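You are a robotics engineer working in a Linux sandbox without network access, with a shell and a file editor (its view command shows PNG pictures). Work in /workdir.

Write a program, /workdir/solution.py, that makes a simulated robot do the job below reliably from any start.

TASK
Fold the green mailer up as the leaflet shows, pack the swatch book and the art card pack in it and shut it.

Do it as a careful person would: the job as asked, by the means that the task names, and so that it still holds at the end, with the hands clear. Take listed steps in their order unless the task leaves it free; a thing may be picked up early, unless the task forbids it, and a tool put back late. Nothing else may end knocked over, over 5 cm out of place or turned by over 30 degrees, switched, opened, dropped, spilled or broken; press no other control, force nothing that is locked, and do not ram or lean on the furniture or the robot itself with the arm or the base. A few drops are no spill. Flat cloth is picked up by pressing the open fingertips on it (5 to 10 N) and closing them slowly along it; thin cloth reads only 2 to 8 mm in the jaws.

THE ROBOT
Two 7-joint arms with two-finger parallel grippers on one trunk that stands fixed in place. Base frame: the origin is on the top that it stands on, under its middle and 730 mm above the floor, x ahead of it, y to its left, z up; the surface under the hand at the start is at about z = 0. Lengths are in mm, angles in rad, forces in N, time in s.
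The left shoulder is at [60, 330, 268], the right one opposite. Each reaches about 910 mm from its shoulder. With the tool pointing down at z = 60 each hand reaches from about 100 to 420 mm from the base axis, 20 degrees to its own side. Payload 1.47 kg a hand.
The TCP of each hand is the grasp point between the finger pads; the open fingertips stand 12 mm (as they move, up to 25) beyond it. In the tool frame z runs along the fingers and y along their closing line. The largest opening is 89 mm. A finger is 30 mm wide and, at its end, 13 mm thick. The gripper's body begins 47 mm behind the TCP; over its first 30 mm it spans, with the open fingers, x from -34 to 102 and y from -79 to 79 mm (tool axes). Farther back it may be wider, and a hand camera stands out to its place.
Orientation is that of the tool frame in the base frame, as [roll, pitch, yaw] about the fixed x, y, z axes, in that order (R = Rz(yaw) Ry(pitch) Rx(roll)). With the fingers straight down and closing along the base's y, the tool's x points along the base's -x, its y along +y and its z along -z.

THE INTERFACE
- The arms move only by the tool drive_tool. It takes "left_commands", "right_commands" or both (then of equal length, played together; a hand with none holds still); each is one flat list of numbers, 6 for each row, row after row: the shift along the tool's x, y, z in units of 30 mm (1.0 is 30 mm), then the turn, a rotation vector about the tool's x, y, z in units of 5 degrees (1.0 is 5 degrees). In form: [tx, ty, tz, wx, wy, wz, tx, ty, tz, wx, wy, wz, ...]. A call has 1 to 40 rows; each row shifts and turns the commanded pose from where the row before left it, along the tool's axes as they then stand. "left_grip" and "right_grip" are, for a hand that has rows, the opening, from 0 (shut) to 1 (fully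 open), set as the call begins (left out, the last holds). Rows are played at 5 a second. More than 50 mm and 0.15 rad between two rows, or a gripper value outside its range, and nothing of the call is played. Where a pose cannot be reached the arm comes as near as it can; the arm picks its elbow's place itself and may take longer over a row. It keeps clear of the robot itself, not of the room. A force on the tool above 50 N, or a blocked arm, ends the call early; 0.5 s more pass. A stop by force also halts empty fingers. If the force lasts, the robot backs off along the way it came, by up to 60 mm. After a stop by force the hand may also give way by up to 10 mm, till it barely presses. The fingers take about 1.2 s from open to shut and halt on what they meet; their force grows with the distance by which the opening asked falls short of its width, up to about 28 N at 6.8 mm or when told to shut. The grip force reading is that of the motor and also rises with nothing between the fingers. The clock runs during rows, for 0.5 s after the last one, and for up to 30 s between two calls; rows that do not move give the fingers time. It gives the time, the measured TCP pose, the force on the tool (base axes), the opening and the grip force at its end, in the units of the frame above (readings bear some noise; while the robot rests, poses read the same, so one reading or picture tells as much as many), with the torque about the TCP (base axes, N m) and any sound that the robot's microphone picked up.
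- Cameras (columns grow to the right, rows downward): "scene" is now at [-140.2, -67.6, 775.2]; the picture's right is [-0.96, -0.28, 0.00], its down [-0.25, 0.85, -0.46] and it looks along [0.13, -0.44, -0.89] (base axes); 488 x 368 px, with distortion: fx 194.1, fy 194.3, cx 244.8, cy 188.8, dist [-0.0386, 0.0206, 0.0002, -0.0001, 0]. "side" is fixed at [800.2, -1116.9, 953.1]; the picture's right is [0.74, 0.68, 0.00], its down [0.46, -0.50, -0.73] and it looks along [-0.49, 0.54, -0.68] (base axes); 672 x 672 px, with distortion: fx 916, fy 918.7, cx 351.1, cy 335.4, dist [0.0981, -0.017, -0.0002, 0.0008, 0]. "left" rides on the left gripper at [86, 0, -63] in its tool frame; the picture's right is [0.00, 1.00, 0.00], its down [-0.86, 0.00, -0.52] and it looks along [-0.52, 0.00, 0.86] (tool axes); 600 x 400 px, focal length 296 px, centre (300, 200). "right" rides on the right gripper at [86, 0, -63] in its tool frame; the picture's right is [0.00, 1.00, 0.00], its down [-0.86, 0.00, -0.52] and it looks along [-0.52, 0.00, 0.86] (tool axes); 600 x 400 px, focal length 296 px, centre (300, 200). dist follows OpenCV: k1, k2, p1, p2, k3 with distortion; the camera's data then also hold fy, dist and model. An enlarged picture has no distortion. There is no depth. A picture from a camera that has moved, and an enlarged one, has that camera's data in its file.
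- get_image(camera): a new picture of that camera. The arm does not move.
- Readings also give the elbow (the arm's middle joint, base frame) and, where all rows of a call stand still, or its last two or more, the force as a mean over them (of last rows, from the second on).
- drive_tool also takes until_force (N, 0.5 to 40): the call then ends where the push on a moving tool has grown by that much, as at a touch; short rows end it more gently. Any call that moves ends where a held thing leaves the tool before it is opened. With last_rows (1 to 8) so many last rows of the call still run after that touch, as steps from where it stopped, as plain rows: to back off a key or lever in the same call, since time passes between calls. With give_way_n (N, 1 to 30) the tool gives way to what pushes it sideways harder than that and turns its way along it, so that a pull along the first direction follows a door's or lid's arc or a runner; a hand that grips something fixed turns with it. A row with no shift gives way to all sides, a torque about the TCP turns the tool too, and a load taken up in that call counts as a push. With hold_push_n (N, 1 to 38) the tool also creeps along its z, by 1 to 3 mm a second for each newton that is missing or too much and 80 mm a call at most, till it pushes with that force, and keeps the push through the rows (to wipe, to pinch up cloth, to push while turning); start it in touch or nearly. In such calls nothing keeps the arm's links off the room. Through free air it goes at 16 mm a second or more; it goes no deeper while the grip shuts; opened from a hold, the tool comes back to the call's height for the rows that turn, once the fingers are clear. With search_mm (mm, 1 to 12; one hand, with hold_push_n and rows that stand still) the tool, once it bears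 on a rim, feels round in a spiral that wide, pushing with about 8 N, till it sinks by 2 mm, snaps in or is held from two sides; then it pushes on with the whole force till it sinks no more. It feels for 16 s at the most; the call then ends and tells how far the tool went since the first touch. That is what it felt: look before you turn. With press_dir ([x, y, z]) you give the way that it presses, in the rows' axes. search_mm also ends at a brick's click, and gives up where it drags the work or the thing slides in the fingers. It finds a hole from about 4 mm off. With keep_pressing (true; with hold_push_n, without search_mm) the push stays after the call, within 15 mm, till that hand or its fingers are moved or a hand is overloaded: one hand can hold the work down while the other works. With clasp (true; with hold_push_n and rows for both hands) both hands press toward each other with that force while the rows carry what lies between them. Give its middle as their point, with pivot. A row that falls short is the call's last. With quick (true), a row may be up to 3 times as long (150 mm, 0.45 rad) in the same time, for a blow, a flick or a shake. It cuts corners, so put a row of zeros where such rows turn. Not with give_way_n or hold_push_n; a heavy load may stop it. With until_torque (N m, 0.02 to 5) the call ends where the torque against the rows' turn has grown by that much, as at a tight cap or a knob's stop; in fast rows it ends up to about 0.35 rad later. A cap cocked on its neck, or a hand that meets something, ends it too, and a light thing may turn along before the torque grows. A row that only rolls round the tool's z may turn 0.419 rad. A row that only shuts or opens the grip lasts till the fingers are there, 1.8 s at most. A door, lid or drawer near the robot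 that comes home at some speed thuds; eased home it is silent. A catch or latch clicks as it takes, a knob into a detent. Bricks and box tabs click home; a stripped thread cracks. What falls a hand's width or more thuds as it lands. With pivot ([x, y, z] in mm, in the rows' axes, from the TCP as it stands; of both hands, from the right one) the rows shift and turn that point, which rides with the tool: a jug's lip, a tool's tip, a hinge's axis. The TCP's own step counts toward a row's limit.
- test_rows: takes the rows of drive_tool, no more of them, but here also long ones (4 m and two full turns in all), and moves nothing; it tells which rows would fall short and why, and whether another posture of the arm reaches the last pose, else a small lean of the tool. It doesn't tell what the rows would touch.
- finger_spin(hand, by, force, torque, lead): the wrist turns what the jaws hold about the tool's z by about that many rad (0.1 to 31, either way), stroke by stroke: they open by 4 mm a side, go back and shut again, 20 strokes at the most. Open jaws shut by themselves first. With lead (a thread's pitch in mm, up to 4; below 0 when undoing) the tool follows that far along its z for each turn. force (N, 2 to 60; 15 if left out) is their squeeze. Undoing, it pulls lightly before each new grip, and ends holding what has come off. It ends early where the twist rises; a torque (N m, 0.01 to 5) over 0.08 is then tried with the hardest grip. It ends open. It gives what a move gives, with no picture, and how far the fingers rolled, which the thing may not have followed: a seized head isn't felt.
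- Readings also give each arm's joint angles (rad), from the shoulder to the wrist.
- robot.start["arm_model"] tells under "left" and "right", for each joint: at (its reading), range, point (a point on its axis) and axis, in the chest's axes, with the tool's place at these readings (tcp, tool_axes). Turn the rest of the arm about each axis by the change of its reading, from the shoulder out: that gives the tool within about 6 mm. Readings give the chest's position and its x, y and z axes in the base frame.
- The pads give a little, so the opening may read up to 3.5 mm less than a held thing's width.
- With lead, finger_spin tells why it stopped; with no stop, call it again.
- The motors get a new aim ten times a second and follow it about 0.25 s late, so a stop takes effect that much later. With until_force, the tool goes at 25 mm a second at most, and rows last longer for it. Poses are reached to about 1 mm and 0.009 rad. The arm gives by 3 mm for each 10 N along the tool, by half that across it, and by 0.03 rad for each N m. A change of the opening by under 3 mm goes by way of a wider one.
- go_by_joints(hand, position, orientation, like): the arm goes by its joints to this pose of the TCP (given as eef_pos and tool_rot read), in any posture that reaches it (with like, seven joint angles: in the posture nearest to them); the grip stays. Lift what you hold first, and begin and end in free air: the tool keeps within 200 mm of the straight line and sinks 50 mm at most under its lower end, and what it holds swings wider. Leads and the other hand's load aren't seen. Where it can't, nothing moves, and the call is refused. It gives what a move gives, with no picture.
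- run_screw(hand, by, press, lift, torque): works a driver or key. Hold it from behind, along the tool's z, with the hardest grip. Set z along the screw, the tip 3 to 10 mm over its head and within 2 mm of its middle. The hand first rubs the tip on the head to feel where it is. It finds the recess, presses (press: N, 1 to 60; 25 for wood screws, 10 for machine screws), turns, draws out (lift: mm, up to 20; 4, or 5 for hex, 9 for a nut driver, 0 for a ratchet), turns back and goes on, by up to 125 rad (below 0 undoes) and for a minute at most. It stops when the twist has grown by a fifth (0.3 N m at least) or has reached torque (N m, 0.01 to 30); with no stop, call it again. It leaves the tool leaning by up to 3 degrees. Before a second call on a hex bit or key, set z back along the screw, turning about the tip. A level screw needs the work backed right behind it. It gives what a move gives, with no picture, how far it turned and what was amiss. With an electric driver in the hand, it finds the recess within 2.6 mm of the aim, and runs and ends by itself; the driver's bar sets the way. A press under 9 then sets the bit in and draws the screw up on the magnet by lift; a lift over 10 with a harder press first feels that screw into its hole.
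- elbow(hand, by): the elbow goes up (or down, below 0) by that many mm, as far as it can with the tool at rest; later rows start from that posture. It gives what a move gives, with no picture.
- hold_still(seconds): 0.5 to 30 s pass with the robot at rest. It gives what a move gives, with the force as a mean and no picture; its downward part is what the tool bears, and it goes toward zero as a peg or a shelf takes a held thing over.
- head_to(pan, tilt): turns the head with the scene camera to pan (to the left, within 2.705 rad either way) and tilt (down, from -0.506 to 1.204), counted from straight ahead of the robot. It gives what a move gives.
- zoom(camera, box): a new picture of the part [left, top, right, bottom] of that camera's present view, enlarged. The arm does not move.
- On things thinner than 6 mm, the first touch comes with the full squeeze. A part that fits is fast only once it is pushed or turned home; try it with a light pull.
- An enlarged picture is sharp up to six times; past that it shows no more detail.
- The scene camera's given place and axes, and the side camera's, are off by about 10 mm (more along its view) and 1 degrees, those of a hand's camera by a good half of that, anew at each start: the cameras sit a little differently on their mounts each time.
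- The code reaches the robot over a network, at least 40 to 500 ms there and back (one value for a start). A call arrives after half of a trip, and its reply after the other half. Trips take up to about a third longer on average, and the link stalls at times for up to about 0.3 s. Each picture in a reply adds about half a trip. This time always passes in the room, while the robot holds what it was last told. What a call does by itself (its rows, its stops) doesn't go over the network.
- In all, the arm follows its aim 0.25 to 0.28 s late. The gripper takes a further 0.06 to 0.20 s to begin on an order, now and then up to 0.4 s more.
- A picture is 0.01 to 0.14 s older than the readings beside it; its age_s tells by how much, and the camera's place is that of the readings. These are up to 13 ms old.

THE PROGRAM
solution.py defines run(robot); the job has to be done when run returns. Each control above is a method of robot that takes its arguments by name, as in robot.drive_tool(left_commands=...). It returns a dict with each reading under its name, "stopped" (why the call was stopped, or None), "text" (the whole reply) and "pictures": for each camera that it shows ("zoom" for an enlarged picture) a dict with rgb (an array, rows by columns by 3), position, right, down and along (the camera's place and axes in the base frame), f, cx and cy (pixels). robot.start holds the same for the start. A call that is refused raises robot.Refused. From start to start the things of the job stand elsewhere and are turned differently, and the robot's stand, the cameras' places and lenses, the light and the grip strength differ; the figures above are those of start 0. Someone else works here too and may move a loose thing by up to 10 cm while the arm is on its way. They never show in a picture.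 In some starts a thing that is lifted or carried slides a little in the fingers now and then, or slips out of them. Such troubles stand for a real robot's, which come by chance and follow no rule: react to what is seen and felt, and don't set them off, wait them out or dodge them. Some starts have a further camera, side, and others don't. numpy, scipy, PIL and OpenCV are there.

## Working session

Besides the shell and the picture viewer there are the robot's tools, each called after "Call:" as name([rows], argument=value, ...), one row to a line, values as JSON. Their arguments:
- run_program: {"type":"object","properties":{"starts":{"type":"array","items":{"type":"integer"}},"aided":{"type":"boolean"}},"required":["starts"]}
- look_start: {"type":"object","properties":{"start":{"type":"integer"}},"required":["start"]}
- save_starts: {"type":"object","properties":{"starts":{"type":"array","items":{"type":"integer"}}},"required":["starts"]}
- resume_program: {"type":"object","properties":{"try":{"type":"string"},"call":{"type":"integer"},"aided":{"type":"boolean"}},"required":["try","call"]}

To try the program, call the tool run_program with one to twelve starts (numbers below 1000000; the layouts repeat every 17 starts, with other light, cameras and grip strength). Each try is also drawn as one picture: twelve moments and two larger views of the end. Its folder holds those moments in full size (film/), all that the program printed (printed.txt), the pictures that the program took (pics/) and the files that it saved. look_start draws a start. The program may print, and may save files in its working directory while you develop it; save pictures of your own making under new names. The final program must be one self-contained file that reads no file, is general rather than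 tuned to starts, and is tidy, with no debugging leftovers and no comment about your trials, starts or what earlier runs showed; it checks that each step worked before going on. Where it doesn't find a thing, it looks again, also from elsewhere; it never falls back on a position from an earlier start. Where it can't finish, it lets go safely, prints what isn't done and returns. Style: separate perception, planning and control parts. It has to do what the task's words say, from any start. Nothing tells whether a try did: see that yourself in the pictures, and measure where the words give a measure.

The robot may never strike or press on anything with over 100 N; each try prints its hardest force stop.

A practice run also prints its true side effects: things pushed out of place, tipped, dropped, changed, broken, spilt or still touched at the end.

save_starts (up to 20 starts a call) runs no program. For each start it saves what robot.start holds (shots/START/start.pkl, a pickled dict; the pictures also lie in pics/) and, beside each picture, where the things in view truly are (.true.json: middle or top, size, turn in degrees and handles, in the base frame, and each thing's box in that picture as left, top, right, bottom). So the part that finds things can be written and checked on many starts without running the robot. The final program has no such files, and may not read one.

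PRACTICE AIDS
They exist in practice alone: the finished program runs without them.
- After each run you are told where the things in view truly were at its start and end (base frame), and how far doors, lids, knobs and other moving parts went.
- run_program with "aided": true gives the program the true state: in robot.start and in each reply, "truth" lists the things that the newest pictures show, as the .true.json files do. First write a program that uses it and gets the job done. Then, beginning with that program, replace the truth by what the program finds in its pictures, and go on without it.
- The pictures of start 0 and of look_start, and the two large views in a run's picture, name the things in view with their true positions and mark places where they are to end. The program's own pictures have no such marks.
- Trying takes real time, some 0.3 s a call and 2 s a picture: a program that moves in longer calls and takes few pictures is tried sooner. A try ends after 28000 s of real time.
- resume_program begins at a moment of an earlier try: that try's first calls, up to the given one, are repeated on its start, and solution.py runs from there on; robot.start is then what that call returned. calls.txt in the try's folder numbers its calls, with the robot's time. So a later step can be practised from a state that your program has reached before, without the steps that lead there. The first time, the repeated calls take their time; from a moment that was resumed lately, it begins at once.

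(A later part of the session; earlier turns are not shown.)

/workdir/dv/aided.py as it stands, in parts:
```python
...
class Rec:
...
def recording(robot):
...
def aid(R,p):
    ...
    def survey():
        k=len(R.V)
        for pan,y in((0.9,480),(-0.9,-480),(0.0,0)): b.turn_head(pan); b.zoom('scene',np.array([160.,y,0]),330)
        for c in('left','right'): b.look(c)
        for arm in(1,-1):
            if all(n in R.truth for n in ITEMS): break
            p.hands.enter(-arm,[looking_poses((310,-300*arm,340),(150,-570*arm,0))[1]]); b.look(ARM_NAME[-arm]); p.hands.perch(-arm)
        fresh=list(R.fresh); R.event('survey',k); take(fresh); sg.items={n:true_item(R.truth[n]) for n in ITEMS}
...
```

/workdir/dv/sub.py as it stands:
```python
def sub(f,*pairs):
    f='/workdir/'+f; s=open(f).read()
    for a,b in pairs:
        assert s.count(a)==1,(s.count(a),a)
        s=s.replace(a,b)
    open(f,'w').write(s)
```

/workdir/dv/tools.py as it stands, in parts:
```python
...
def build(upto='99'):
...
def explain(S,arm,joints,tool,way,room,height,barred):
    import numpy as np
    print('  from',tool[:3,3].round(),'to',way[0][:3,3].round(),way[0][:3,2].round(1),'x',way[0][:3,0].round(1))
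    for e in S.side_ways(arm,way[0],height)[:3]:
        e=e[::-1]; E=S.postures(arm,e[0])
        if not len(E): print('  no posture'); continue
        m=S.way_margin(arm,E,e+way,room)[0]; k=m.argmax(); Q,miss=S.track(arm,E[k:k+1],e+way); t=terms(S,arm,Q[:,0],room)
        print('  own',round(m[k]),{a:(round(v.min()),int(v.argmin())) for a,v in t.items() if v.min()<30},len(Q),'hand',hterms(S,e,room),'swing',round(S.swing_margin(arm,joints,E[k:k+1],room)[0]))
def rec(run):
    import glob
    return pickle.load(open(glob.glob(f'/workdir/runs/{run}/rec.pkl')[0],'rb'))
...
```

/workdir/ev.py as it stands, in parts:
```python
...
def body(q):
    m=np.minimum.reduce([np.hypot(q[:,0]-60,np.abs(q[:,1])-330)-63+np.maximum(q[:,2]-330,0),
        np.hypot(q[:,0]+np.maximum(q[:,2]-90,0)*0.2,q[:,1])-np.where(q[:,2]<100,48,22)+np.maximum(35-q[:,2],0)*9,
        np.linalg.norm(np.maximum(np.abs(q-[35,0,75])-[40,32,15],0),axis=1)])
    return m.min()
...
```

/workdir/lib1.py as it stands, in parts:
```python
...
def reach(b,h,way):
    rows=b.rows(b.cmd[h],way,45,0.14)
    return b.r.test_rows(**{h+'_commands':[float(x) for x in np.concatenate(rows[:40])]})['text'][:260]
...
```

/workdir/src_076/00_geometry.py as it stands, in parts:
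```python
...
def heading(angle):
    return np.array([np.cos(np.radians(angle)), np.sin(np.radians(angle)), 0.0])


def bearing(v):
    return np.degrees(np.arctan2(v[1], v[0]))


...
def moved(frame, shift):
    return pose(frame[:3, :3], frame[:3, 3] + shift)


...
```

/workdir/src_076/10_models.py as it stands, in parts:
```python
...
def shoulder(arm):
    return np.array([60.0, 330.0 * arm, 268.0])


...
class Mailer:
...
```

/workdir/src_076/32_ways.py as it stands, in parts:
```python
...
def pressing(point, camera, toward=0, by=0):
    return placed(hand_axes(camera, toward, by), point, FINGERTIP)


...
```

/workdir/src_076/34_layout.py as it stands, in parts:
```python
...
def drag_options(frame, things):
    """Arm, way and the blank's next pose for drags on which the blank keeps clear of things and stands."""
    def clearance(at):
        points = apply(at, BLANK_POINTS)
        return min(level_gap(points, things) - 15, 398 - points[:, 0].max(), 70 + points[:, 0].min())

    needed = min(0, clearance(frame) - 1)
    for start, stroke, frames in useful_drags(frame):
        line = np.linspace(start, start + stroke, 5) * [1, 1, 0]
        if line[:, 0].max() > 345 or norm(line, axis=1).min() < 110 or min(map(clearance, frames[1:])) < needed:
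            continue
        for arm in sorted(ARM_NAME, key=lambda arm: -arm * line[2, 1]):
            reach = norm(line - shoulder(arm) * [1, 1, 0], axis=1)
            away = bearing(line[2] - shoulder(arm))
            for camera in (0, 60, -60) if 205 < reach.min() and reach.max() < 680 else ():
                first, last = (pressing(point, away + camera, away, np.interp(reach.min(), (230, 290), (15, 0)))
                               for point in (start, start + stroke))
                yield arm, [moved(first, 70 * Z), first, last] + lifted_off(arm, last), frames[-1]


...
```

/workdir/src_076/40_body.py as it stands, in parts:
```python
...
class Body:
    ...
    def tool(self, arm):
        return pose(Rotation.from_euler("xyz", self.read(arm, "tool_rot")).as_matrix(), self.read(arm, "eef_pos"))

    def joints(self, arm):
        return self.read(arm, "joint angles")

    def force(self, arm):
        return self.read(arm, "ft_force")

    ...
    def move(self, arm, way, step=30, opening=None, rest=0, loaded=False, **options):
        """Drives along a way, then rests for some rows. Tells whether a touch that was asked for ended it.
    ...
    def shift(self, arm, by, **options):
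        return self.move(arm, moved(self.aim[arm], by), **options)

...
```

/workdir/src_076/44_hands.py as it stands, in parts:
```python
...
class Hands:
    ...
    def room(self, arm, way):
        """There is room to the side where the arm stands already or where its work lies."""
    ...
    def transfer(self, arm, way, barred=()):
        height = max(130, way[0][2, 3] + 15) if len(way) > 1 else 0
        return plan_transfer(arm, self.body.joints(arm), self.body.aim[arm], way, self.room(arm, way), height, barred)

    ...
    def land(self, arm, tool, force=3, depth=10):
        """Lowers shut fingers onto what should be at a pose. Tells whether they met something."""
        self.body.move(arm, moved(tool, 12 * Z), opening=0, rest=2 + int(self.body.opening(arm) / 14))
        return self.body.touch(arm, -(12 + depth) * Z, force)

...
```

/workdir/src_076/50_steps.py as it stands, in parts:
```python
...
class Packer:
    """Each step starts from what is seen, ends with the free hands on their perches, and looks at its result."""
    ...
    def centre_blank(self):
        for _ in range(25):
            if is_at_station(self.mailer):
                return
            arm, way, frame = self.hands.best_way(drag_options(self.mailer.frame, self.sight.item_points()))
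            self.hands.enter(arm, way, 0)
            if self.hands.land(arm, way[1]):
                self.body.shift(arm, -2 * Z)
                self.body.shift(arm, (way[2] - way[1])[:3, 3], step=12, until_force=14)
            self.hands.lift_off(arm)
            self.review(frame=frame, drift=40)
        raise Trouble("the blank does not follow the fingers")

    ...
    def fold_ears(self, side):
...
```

```bash
cd /workdir; sed -n '5,60p' runs/076_start0/log.txt | cut -c1-170; grep -n -B6 -A3 "passed" runs/076_start5/log.txt | cut -c1-170 | head -30; grep -c "short" runs/076_start*/log.txt; grep "short" runs/076_start[56]/log.txt | cut -c1-260 | head
```

```text
15 put the things go_by r p[413, -218, 443] w89 F[0, 0, 1][0, 0, 0]  
16 put the things go_by r p[414, -233, 451] w89 F[0, 0, -1][0, 0, 0]  
17 put the things go_by l p[205, 52, 183] w89 F[-1, 0, 0][1, 1, 0]  
18 put the things drive l p[26, -122, 158] w72 F[0, -1, 1][0, -1, 0]  left hand out of reach, approached as far as the arm can: row 9 (row 9: the arm would meet the other
19 put the things drive l p[19, -124, 141] w72 F[-1, 0, -1][0, 0, 0]  
21 put the things drive l p[17, -124, 60] w72 F[0, -1, -1][0, 1, 0]  
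23 put the things drive l p[18, -123, 30] w72 F[0, 0, 1][0, 0, 0]  
24 put the things drive l p[18, -123, 30] w54 F[0, 0, 1][-1, -1, 1]  
25 put the things drive l p[257, 26, 60] w0 F[0, 1, 0][0, 0, 1] stopped in row 23 (left hand): the held thing left the tool; 
== 1 @14 put the things aside F1 (239,-383,114)  TROUBLE stopped in row 23 (left hand): the held thing left the tool; the commanded pose is now the
== true (239,-383,114) 
29 put the things drive l p[270, 16, 134] w0 F[0, 0, 1][-1, 0, 0]  
30 put the things drive l p[270, 17, 175] w0 F[0, 0, 1][0, 0, 0]  
31 put the things go_by l p[341, 177, 460] w0 F[0, -1, 1][0, 0, -1]  
32 put the things drive l p[359, 187, 380] w0 F[0, 1, 0][0, 0, 0]  
33 put the things go_by r p[413, -218, 444] w89 F[-1, 0, 0][-1, 0, 0]  
34 put the things go_by r p[359, -188, 381] w89 F[0, 0, 0][0, -1, 0]  
40 put the things go_by l p[413, 218, 444] w0 F[0, 0, 0][0, 0, 0]  
41 put the things go_by l p[414, 232, 450] w0 F[1, 1, 0][0, -1, 1]  
42 put the things go_by r p[252, 28, 156] w89 F[0, 0, 0][0, 0, -1]  
43 put the things drive r p[253, 27, 141] w72 F[0, 0, 0][-1, 0, 0]  
45 put the things drive r p[253, -66, 62] w72 F[-1, 0, 0][-1, 0, -1]  
47 put the things drive r p[253, -65, 32] w72 F[0, 0, 0][1, 0, 0]  
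48 put the things drive r p[253, -65, 32] w54 F[0, 0, 1][0, 1, 0]  
49 put the things drive r p[254, 149, 60] w0 F[0, 1, -1][0, 0, 0] stopped in row 15 (right hand): the held thing left the tool 
== 1 @28 put the things aside F1 (239,-383,114)  TROUBLE stopped in row 15 (right hand): the held thing left the tool; the commanded pose is now th
== true (239,-383,114) 
119-166 bring the blan go_by l p[359, 188, 381] w0 F[0, 0, 0][0, -1, 0]  
120-170 bring the blan go_by l p[218, 104, 130] w0 F[0, 0, 0][0, 0, 0]  
121-171 bring the blan drive l p[217, 103, 97] w0 F[0, 0, 0][0, 0, 0]  
122-172 bring the blan drive l p[218, 104, 40] w0 F[0, 1, -1][0, 0, 0]  
123-173 bring the blan drive l p[216, 104, 28] w0 F[0, -1, 0][1, 0, 1] stopped in row 6 (left hand): the force on the tool changed  
124-174 bring the blan drive l p[216, 104, 28] w0 F[-1, 2, 7][0, 0, 0]  
125:175 bring the blan drive l p[220, 100, 28] w0 F[0, -1, 0][1, 1, 0] stopped in row 2 (left hand): the force on the tool passed i 
126:== 2 @46 bring the blank before F8 (195,36,124)  TROUBLE stopped in row 2 (left hand): the force on the tool passed its limit at 50 N (the readings
127-== true (196,35,124) 
128-179 bring the blan drive l p[222, 96, 104] w0 F[0, 0, 0][0, 0, 0]  
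129-180 bring the blan go_by l p[360, 188, 380] w0 F[-1, 0, 0][0, 0, 0]  
runs/076_start0/log.txt:1
runs/076_start15/log.txt:0
runs/076_start5/log.txt:0
runs/076_start6/log.txt:0
runs/076_start7/log.txt:0
```

View /workdir/runs/076_start5/film.png

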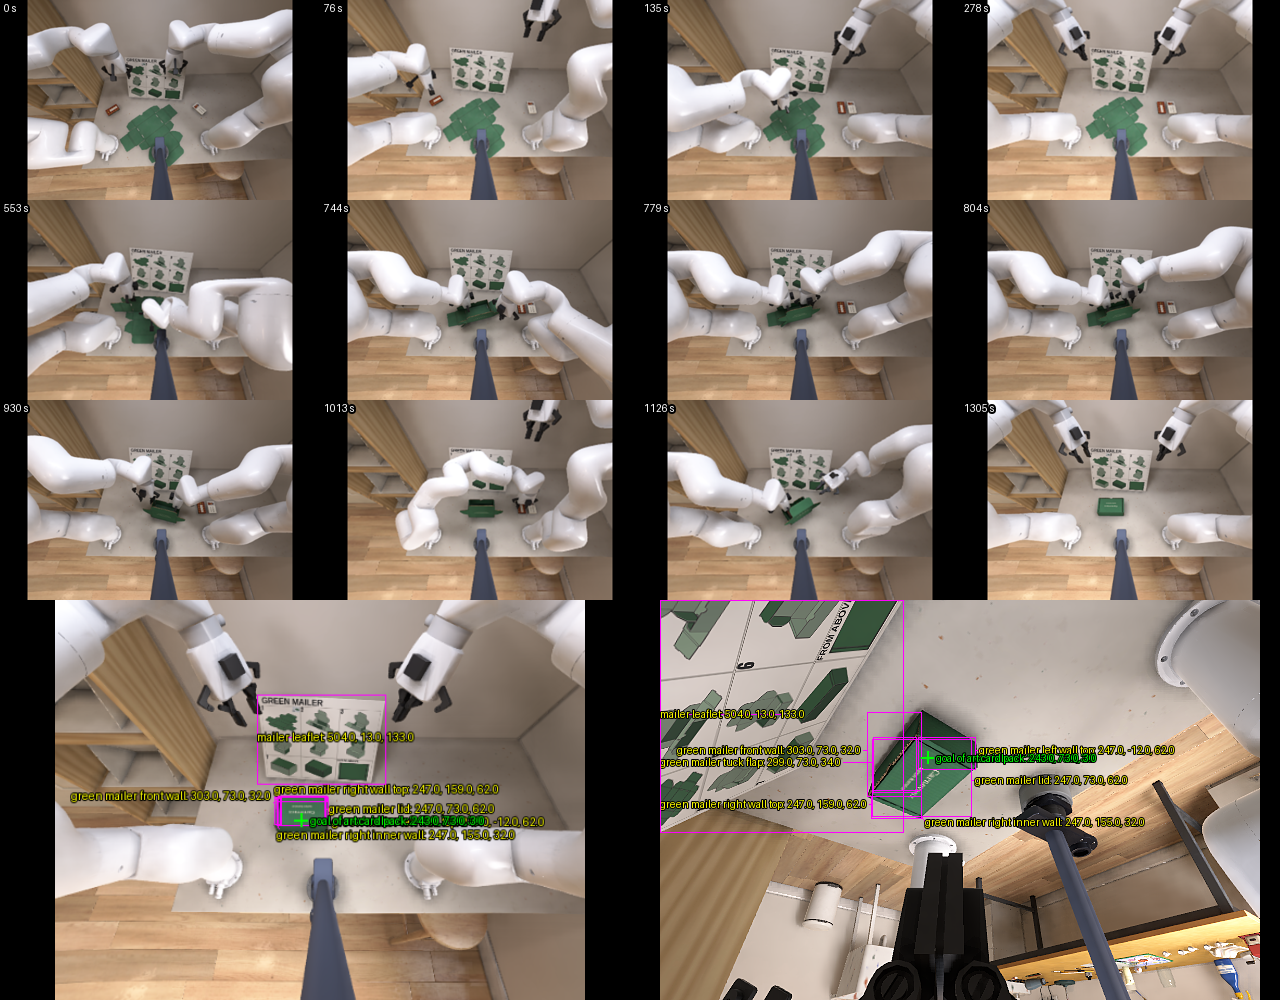

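```bash
cd /workdir; export OMP_NUM_THREADS=1 OPENBLAS_NUM_THREADS=1; cat > /tmp/a.py <<'E'
import sys; sys.path.insert(0,'/workdir/dv')
from tools import *
import numpy as np
S=build('59')
R=rec('076_start5'); last=None
for e in R['events']:
    t=e['truth'].get('mailer leaflet')
    if t and 'mailer leaflet' in e['fresh'] and (t['centre'],t['yaw'])!=last: last=(t['centre'],t['yaw']); print(e['step'],e['call'],last)
for run in('076_start15','076_start7'):
    R=rec(run); e=[e for e in R['events'] if e['kind']=='fail'][0]; r=R['V'][e['views'][0]]['reading']
    class F(Fake):
        Refused=Exception
    p=S.Packer(F(r)); st=pickle.loads(R['states'][6])[2]; p.sight.mailer=S.Mailer(*st['m']); p.sight.items=st['items']; p.side=st['side']
    def enter(arm,way,o=None):
        t=p.hands.transfer(arm,way); print('margin',t.margin,len(way)); explain(S,arm,p.body.joints(arm),p.body.aim[arm],way,p.hands.room(arm,way),130,()); raise KeyError
    p.hands.enter=enter
    try: p.fold_ears(p.side)
    except KeyError: pass
E
python3 /tmp/a.py; python3 - <<'E'
import re
for k in (15,5,6):
    L=[l for l in open(f'/workdir/runs/076_start{k}/log.txt') if 'bring' in l and 'drive' in l]
    print(k,len(L)); print(''.join(l[:100].rstrip()+'\n' for l in L[:12]) if k==6 else '')
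E
```

```text
find the mailer and the things 13 ([491.0, 12.0, 133.0], -97.0)
fold the left ears in 427 ([504.0, 13.0, 133.0], -94.0)
margin -29.377450639942303 9
  from [359. 187. 380.] to [369. 181. 132.] [-0.2 -0.1 -1. ] x [-0.   1.  -0.1]
  own -21 {'ez': (8, 11), 'lim': (23, 11), 'stand': (-21, 11)} 22 hand {'stand': 20} swing -13
  own -21 {'ez': (8, 12), 'lim': (23, 12), 'stand': (-21, 12)} 23 hand {'stand': 20} swing -13
  own -21 {'ez': (26, 13), 'lim': (23, 13), 'stand': (-21, 13)} 24 hand {'stand': 20} swing -39
margin -28.80338061241705 9
  from [ 359. -187.  381.] to [ 372. -183.  131.] [-0.2  0.1 -1. ] x [-0.  -1.  -0.1]
  own -21 {'ez': (6, 11), 'lim': (23, 11), 'stand': (-21, 11)} 22 hand {'stand': 16} swing -14
  own -21 {'ez': (6, 12), 'lim': (23, 12), 'stand': (-21, 12)} 23 hand {'stand': 16} swing -14
  own -21 {'ez': (27, 13), 'lim': (23, 13), 'stand': (-21, 13)} 24 hand {'stand': 16} swing -36
15 96

5 97

6 24
32 bring the blan drive r p[297, -14, 97] w0 F[0, 0, 0][-1, 0, 1]
33 bring the blan drive r p[296, -16, 38] w0 F[0, 1, 1][-1, 0, 1]
34 bring the blan drive r p[297, -15, 27] w0 F[0, 0, 1][0, 0, 1] stopped in row 7 (right hand): the
35 bring the blan drive r p[296, -15, 27] w0 F[0, 0, 0][1, 0, 4]
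36 bring the blan drive r p[275, -14, 27] w0 F[0, 0, 0][-1, 1, 4] stopped in row 3 (right hand): the
37 bring the blan drive r p[275, -13, 107] w0 F[0, 0, 1][0, -1, 0]
45 bring the blan drive r p[237, -13, 99] w0 F[0, 0, 1][1, 1, 0]
46 bring the blan drive r p[233, -10, 42] w0 F[0, -1, 0][-1, 0, -1]
47 bring the blan drive r p[236, -12, 27] w0 F[0, 0, 0][-1, 0, 2] stopped in row 6 (right hand): the
48 bring the blan drive r p[236, -12, 27] w0 F[0, 0, 0][-1, -1, 5]
49 bring the blan drive r p[210, -8, 27] w0 F[-1, 0, 0][-2, 0, 6] stopped in row 3 (right hand): the
50 bring the blan drive r p[212, -10, 105] w0 F[0, 0, 0][0, -1, 1]
```

```bash
cd /workdir; cat > dv/x_drag.py <<'E'
def run(robot):
    R,p=recording(robot); aid(R,p); p.survey(); b,h=p.body,p.hands; arm=-1
    def where():
        R.fresh={}; R.get_image(camera='scene'); return np.array(R.truth['green mailer']['centre'][:2]),R.truth['green mailer']['yaw']
    first=True
    for pre,step,opt in((2,12,dict(until_force=22)),(2,12,dict(until_force=36)),(0.3,12,dict(until_force=12)),(0.3,12,dict(until_force=22)),(0.3,12,{}),(2,12,{}),(0.3,24,{}),(2,24,{}),(2,4,{}),(0.3,12,dict(hold_push_n=4)),(0.3,12,dict(hold_push_n=8)),(4,12,{})):
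        c,yaw=where(); sg=1 if c[1]<-9 else -1
        a=pressing((c[0]-5,c[1]-30*sg,3),80)
        if first: h.enter(arm,[moved(a,70*Z),a],0); first=False
        h.land(arm,a); b.shift(arm,-pre*Z); f0=b.force(arm); p0=b.tool(arm)[:3,3]
        try: t=b.shift(arm,100*sg*Y,step=step,**opt)
        except Trouble as e: t=str(e)[:60]
        p1=b.tool(arm)[:3,3]; f1=b.force(arm); b.shift(arm,40*Z); c1,y1=where()
        print(pre,step,opt,t,'went',(p1-p0).round(),'blank',c1-c,y1-yaw,'F',f0.round(),f1.round())
E
sh mk dv/aided.py dv/x_drag.py
```

```text
(no output)
```

Call:
run_program(starts=[6], aided=true)

```text
start 6: the program ran to its end; ended at 124 s after 99 calls; force stops 6, the hardest at 50 N; side effects: none; picture: runs/077_start6/film.png
truly, at the start (base frame, mm): green mailer middle [265.0, -9.0, 2.0], turned 92.0 degrees; swatch book middle [246.0, -392.0, 9.0], turned 88.0 degrees; green mailer inside top [261.0, -9.0, 3.0], turned 92.0 degrees; art card pack middle [262.0, 266.0, 9.0], turned 38.0 degrees; green mailer right front ear middle [344.0, 104.0, 2.0], turned to -0.0 degrees (shut 90.0, open 0.0); green mailer front wall middle [349.0, -5.0, 2.0], turned to -0.0 degrees (shut 90.0, open 0.0); green mailer right outer wall middle [260.0, 110.0, 2.0], turned to -0.0 degrees (shut 90.0, open 0.0); green mailer right wall top middle [259.0, 144.0, 2.0], turned to 0.0 degrees (shut 90.0, open 0.0); green mailer right inner wall middle [257.0, 177.0, 2.0], turned to 0.0 degrees (shut 90.0, open 0.0); green mailer left front ear middle [353.0, -114.0, 2.0], turned to -0.0 degrees (shut 90.0, open 0.0); green mailer left inner wall middle [273.0, -195.0, 2.0], turned to 0.0 degrees (shut 90.0, open 0.0); green mailer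 right back ear middle [178.0, 96.0, 2.0], turned to 0.0 degrees (shut 90.0, open 0.0); green mailer left wall top middle [272.0, -161.0, 2.0], turned to 0.0 degrees (shut 90.0, open 0.0); green mailer back wall middle [181.0, -12.0, 2.0], turned to -0.0 degrees (shut 90.0, open 0.0); green mailer left outer wall middle [271.0, -128.0, 2.0], turned to -0.0 degrees (shut 90.0, open 0.0); green mailer left back ear middle [187.0, -121.0, 2.0], turned to 0.0 degrees (shut 90.0, open 0.0)
truly, at the end (base frame, mm): green mailer middle [294.0, -51.0, 2.0], turned 90.0 degrees; swatch book middle [246.0, -392.0, 9.0], turned 88.0 degrees; green mailer inside top [290.0, -51.0, 3.0], turned 90.0 degrees; art card pack middle [262.0, 266.0, 9.0], turned 38.0 degrees; green mailer back wall middle [209.0, -51.0, 2.0], turned to 0.0 degrees (shut 90.0, open 0.0); green mailer front wall middle [378.0, -51.0, 2.0], turned to 0.1 degrees (shut 90.0, open 0.0); green mailer left outer wall middle [294.0, -170.0, 2.0], turned to 0.1 degrees (shut 90.0, open 0.0); green mailer left back ear middle [211.0, -160.0, 2.0], turned to 0.3 degrees (shut 90.0, open 0.0); green mailer left front ear middle [377.0, -159.0, 2.0], turned to 0.3 degrees (shut 90.0, open 0.0); green mailer left wall top middle [294.0, -204.0, 2.0], turned to 0.0 degrees (shut 90.0, open 0.0); green mailer right outer wall middle [294.0, 68.0, 2.0], turned to -0.0 degrees (shut 90.0, open 0.0); green mailer right back ear middle [210.0, 58.0, 2.0], turned to 0.3 degrees (shut 90.0, open 0.0); green mailer lid middle [126.0, -51.0, 2.0], turned to -0.0 degrees (shut 90.0, open 0.0); green mailer right front ear middle [377.0, 58.0, 2.0], turned to 0.0 degrees (shut 90.0, open 0.0); green mailer left inner wall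 middle [294.0, -237.0, 2.0], turned to -0.0 degrees (shut 90.0, open 0.0); green mailer right wall top middle [294.0, 102.0, 2.0], turned to 0.0 degrees (shut 90.0, open 0.0)
truly, parts that move: green mailer right front ear turns from 90 (shut) to 0 (open) degrees: -0 at the start, -0 to -0 on the way, 0 at the end; green mailer front wall turns from 90 (shut) to 0 (open) degrees: -0 at the start, -0 to 0.1 on the way, 0.1 at the end; green mailer right outer wall turns from 90 (shut) to 0 (open) degrees: -0 at the start, -0 to 0.1 on the way, -0 at the end; green mailer right wall top turns from 90 (shut) to 0 (open) degrees: 0 at the start, 0 to 0 on the way, 0 at the end; green mailer right inner wall turns from 90 (shut) to 0 (open) degrees: 0 at the start, 0 to 0 on the way, -0 at the end; green mailer left front ear turns from 90 (shut) to 0 (open) degrees: -0 at the start, -0 to 0.3 on the way, 0.3 at the end; green mailer left inner wall turns from 90 (shut) to 0 (open) degrees: 0 at the start, 0 to 0 on the way, -0 at the end; green mailer right back ear turns from 90 (shut) to 0 (open) degrees: 0 at the start, 0 to 0.3 on the way, 0.3 at the end
2 12 {'until_force': 22} False went [  1. -98.   0.] blank [  6. -43.] -1.0 F [-0. -2.  6.] [-2.  4.  8.]
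2 12 {'until_force': 36} stopped in row 1 (right hand): the force on the tool passed  went [0. 3. 0.] blank [1. 2.] 0.0 F [-3. -3. 10.] [0. 1. 0.]
0.3 12 {'until_force': 12} True went [2. 5. 0.] blank [2. 3.] 0.0 F [-2.  0.  6.] [-0.  2.  5.]
0.3 12 {'until_force': 22} True went [ 1. 33. -0.] blank [ 2. 15.] 0.0 F [ 0. -0.  0.] [-0. -1.  6.]
0.3 12 {} stopped in row 3 (right hand): the force on the tool passed  went [-0.  9.  0.] blank [1. 2.] 0.0 F [-1. -1.  2.] [-1. -0.  1.]
2 12 {} stopped in row 3 (right hand): the force on the tool passed  went [2. 8. 0.] blank [2. 5.] 0.0 F [-4. -5. 14.] [-1. -1.  4.]
0.3 24 {} False went [ 1. 99.  0.] blank [ 3. 20.] 1.0 F [0. 0. 2.] [ 0. -0.  1.]
2 24 {} False went [  -0. -100.    0.] blank [  2. -22.] -1.0 F [-2. -0.  5.] [-2.  4.  9.]
2 4 {} stopped in row 8 (right hand): the force on the tool passed  went [ 0. 22.  0.] blank [2. 8.] 0.0 F [-4. -6. 17.] [-1.  0.  0.]
0.3 12 {'hold_push_n': 4} stopped in row 3 (right hand): the force on the tool passed  went [2. 9. 0.] blank [0. 4.] 0.0 F [-0. -1.  0.] [-1.  1.  1.]
0.3 12 {'hold_push_n': 8} stopped in row 6 (right hand): the force on the tool passed  went [-0. 50.  0.] blank [ 3. 12.] 1.0 F [-1. -1.  5.] [-0.  0.  0.]
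4 12 {} False went [  3. -95.   0.] blank [  5. -48.] -2.0 F [-3. -2. 11.] [-0.  5. 14.]
```

```bash
cd /workdir; cat > dv/x_drag.py <<'E'
def run(robot):
    R,p=recording(robot); aid(R,p); p.survey(); b,h=p.body,p.hands; arm=-1
    def where():
        R.fresh={}; R.get_image(camera='scene'); return np.array(R.truth['green mailer']['centre'][:2]),R.truth['green mailer']['yaw']
    for cam,lean in((0,0),(90,0),(-90,0),(0,22)):
      out=[]
      for k,d in enumerate((180,0,90,-90,135,-45,-135,45)):
        c,yaw=where(); away=bearing(np.r_[c,0]-shoulder(arm)); u=heading(away+d)
        a=pressing(np.r_[c,3]-12*u,away+cam,away+d,lean)
        if k==0: h.enter(arm,[moved(a,70*Z),a],0)
        b.move(arm,moved(a,30*Z)); h.land(arm,a); b.shift(arm,-1.5*Z); f0=b.force(arm); p0=b.tool(arm)[:3,3]
        try: t=b.shift(arm,50*u,step=12,until_force=16)
        except Trouble as e: t='FIFTY'
        p1=b.tool(arm)[:3,3]; f1=b.force(arm); b.shift(arm,40*Z); c1,y1=where()
        out.append(f"d{d} {t} {(p1-p0)@u:.0f}/{(c1-c)@u[:2]:.0f} F{f0[2]:.0f},{f1[2]:.0f}")
      print(cam,lean,' | '.join(out))
E
sh mk dv/aided.py dv/x_drag.py
```

```text
(no output)
```

Call:
run_program(starts=[6], aided=true)

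```text
start 6: the program crashed; ended at 258 s after 213 calls; force stops 0; side effects: none; picture: runs/078_start6/film.png
truly, at the start (base frame, mm): green mailer middle [265.0, -9.0, 2.0], turned 92.0 degrees; swatch book middle [246.0, -392.0, 9.0], turned 88.0 degrees; green mailer inside top [261.0, -9.0, 3.0], turned 92.0 degrees; art card pack middle [262.0, 266.0, 9.0], turned 38.0 degrees; green mailer right front ear middle [344.0, 104.0, 2.0], turned to -0.0 degrees (shut 90.0, open 0.0); green mailer front wall middle [349.0, -5.0, 2.0], turned to -0.0 degrees (shut 90.0, open 0.0); green mailer right outer wall middle [260.0, 110.0, 2.0], turned to -0.0 degrees (shut 90.0, open 0.0); green mailer right wall top middle [259.0, 144.0, 2.0], turned to 0.0 degrees (shut 90.0, open 0.0); green mailer right inner wall middle [257.0, 177.0, 2.0], turned to 0.0 degrees (shut 90.0, open 0.0); green mailer left front ear middle [353.0, -114.0, 2.0], turned to -0.0 degrees (shut 90.0, open 0.0); green mailer left inner wall middle [273.0, -195.0, 2.0], turned to 0.0 degrees (shut 90.0, open 0.0); green mailer right back ear middle [178.0, 96.0, 2.0], turned to 0.0 degrees (shut 90.0, open 0.0); green mailer left wall top middle [272.0, -161.0, 2.0], turned to 0.0 degrees (shut 90.0, open 0.0); green mailer back wall middle [181.0, -12.0, 2.0], turned to -0.0 degrees (shut 90.0, open 0.0); green mailer left outer wall middle [271.0, -128.0, 2.0], turned to -0.0 degrees (shut 90.0, open 0.0); green mailer left back ear middle [187.0, -121.0, 2.0], turned to 0.0 degrees (shut 90.0, open 0.0)
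truly, at the end (base frame, mm): green mailer middle [229.0, -68.0, 2.0], turned 88.0 degrees; swatch book middle [246.0, -392.0, 9.0], turned 88.0 degrees; green mailer inside top [225.0, -68.0, 3.0], turned 88.0 degrees; art card pack middle [262.0, 266.0, 9.0], turned 38.0 degrees; green mailer left front ear middle [308.0, -179.0, 2.0], turned to 0.0 degrees (shut 90.0, open 0.0); green mailer front wall middle [313.0, -70.0, 2.0], turned to 0.1 degrees (shut 90.0, open 0.0); green mailer left outer wall middle [225.0, -187.0, 2.0], turned to 0.0 degrees (shut 90.0, open 0.0); green mailer left wall top middle [224.0, -220.0, 2.0], turned to 0.0 degrees (shut 90.0, open 0.0); green mailer right inner wall middle [235.0, 118.0, 2.0], turned to -0.0 degrees (shut 90.0, open 0.0); green mailer left inner wall middle [222.0, -254.0, 2.0], turned to -0.0 degrees (shut 90.0, open 0.0); green mailer right front ear middle [315.0, 38.0, 2.0], turned to 0.0 degrees (shut 90.0, open 0.0); green mailer right wall top middle [234.0, 85.0, 2.0], turned to 0.0 degrees (shut 90.0, open 0.0); green mailer right outer wall middle [233.0, 51.0, 2.0], turned to 0.0 degrees (shut 90.0, open 0.0); green mailer left back ear middle [142.0, -174.0, 2.0], turned to 0.0 degrees (shut 90.0, open 0.0)
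truly, parts that move: green mailer right front ear turns from 90 (shut) to 0 (open) degrees: -0 at the start, -0 to -0 on the way, 0 at the end; green mailer front wall turns from 90 (shut) to 0 (open) degrees: -0 at the start, -0 to 0.1 on the way, 0.1 at the end; green mailer right outer wall turns from 90 (shut) to 0 (open) degrees: -0 at the start, -0 to 0.1 on the way, 0 at the end; green mailer right wall top turns from 90 (shut) to 0 (open) degrees: 0 at the start, 0 to 0 on the way, 0 at the end; green mailer right inner wall turns from 90 (shut) to 0 (open) degrees: 0 at the start, 0 to 0 on the way, -0 at the end; green mailer left front ear turns from 90 (shut) to 0 (open) degrees: -0 at the start, -0 to -0 on the way, 0 at the end; green mailer left inner wall turns from 90 (shut) to 0 (open) degrees: 0 at the start, 0 to 0 on the way, -0 at the end; green mailer right back ear turns from 90 (shut) to 0 (open) degrees: 0 at the start, 0 to 0.1 on the way, 0.1 at the end
0 0 d180 False 49/21 F3,3 | d0 True 4/0 F4,2 | d90 False 50/10 F3,3 | d-90 True 47/18 F3,5 | d135 True 15/8 F7,4 | d-45 True 2/2 F5,4 | d-135 True 45/19 F6,6 | d45 True 1/2 F10,5
90 0 d180 False 50/16 F2,3 | d0 True 2/2 F4,3 | d90 True 29/13 F3,4 | d-90 True 3/2 F4,4 | d135 False 49/15 F8,4 | d-45 True 3/1 F4,5 | d-135 True 21/9 F7,5 | d45 True 3/2 F8,5
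-90 0 d180 False 48/19 F1,6 | d0 True 11/4 F5,2 | d90 True 34/11 F5,4 | d-90 False 51/21 F5,4 | d135 False 50/24 F4,6 | d-45 True 5/1 F7,4 | d-135 True 41/12 F4,3 | d45 True 5/3 F5,3
Traceback (most recent call last):
  File "solution.py", line 2073, in run
    if k==0: h.enter(arm,[moved(a,70*Z),a],0)
             ~~~~~~~^^^^^^^^^^^^^^^^^^^^^^^^^
  File "solution.py", line 1543, in enter
    raise Trouble(f"the {ARM_NAME[arm]} arm has no clear way")
<run_path>.Trouble: the right arm has no clear way
```

```bash
cd /workdir; export OMP_NUM_THREADS=1 OPENBLAS_NUM_THREADS=1; cat dv/drag.py; python3 - <<'E'
import sys; sys.path.insert(0,'/workdir/dv')
from sub import sub
sub('src/34_layout.py',('''    """Arm, way and the blank's next pose for drags on which the blank keeps clear of things and stands."""
''','''    """Arm, way and the blank's next pose for drags on which the blank keeps clear of things and stands.

    A fingertip that is pushed away from its shoulder digs in, so it is only drawn toward it or round it."""
'''),
("            for camera in (0, 60, -60) if 205 < reach.min() and reach.max() < 680 else ():\n",
"""            is_drawn = np.diff(reach).max() < 0.2 * norm(stroke) / 4
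            for camera in (0, 60, -60) if is_drawn and 205 < reach.min() and reach.max() < 680 else ():
"""))
sub('src/50_steps.py',(", step=12, until_force=14)",", step=12)"))
E
time python3 dv/drag.py 2>&1 | cut -c1-220
```

```text
import sys,re; sys.path.insert(0,'/workdir/dv')
from tools import *
import numpy as np
S=build('59')
def go(k):
    T=truth0(k); f=lambda t:S.flat_pose(*t['centre'][:2],t['yaw']); r=dict(start(k)); b=S.Body(Fake(r)); b.reading=r
    for arm,n in S.ARM_NAME.items():
        P=S.perch(arm); q=S.converge(arm,np.array([[0,-.4,.2,2,.4,1.7,1.1]]),P,8)[0][0]; r[n+'_joint angles']=q; b.aim[arm]=P; r[n+'_width']=0
    sg=S.Sight(b); sg.mailer=S.Mailer(f(T['green mailer'])); sg.items={n:f(T[n]) for n in S.ITEMS}; h=S.Hands(b,sg.obstacles)
    side,moves=S.plan_parking(sg.mailer,sg.items); sg.items.update(moves); out=f"{k} {[m[1][:2,3].round().tolist() for m in moves]} "; t0=time.time()
    for i in range(25):
        F=sg.mailer.frame; out+=f"({F[0,3]:.0f},{F[1,3]:.0f},{sg.mailer.yaw:.0f})"
        if S.is_at_station(sg.mailer): break
        try: arm,way,fr=h.best_way(S.drag_options(F,sg.item_points()))
        except S.Trouble:
            P=S.apply(F,S.BLANK_POINTS); out+=f" STUCK useful {len(S.useful_drags(F))} options {len(list(S.drag_options(F,sg.item_points())))} gap {S.level_gap(P,sg.item_points()):.0f} x {P[:,0].min():.0f} {P[:,0].max():.0f}"; break
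        out+='LR'[arm<0]+f"{S.way_quality(arm,way,h.room(arm,way)):.0f}"; sg.mailer=S.Mailer(fr)
    return out+f' {(time.time()-t0)/max(i,1):.1f}s'
from multiprocessing import Pool
with Pool(2) as P:
    for r in P.map(go,[int(a) for a in sys.argv[1:]] or range(17)): print(r)
0 [[255.0, 290.0]] (239,-383,114)R24(229,-276,126)L16(224,-205,130)L25(224,-109,125)L20(221,-14,120)L26(256,8,110)L19(216,-8,101) 2.2s
1 [[255.0, 290.0]] (318,-295,88)L22(296,-222,98)L36(263,-129,98)L39(230,-35,98)L39(218,0,98) 2.4s
2 [[255.0, 290.0]] (247,-350,86)L25(239,-244,95)L54(230,-141,101)L44(222,-42,101)L40(218,0,101) 1.4s
3 [[255.0, 290.0]] (265,-272,84)L60(248,-166,95)L60(230,-64,101)L45(218,-0,101) 1.4s
4 [[255.0, 290.0]] (75,-149,-166)L25(166,-105,-169)L46(175,-36,-170)R20(174,-91,178)L38(178,-70,176)L48(158,-33,174)R34(165,-78,163)L21(179,-60,161)L25(162,-23,158)R19(184,-88,144)L33(186,6,144)R32(191,-42,134)L18(202,-1
5 [[255.0, -365.0], [255.0, -290.0]] (178,62,126)R59(222,-7,115)L38(240,3,111)R23(219,-4,106) 0.8s
6 [[255.0, -290.0]] (265,-9,92)R36(218,1,93) 2.0s
7 [[255.0, 290.0]] (214,-49,119)L30(245,9,113)R18(220,-5,106) 1.8s
8 [[255.0, 290.0]] (272,-361,93)L71(261,-288,99)L64(246,-186,105)L50(231,-88,105)L44(218,0,105) 1.8s
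9 [[255.0, 290.0]] (256,-192,78)L33(238,-85,91)L41(218,0,91) 1.6s
10 [[255.0, 290.0]] (250,-441,83)R32(277,-339,92)L28(260,-235,101)L19(242,-137,101)L43(225,-40,101)L44(218,-0,101) 1.7s
11 [[255.0, 290.0]] (183,-136,67)L68(211,-29,81)L38(218,-0,81) 0.8s
12 [[255.0, 290.0]] (204,-270,84)L55(209,-165,91)L41(214,-62,98)L43(218,-0,98) 1.0s
13 [[255.0, 290.0]] (199,-258,102)L24(206,-158,104)L28(214,-62,101)L36(218,-1,99) 1.8s
14 [[255.0, 290.0]] (238,-333,89)L46(232,-228,97)L49(225,-125,102)L44(219,-26,102)L37(218,-0,102) 1.4s
15 [[255.0, -290.0]] (228,437,77)L36(222,328,63)L44(215,220,50)R22(218,154,54)R32(220,58,58)R18(236,21,64)R31(210,19,68)R30(226,6,72)L45(216,8,74) 4.2s
16 [[255.0, 290.0]] (227,-238,111)L19(223,-138,112)L29(220,-42,109)L32(218,-0,107) 7.9s
real	2m8.986s
user	2m51.859s
sys	0m14.052s
```

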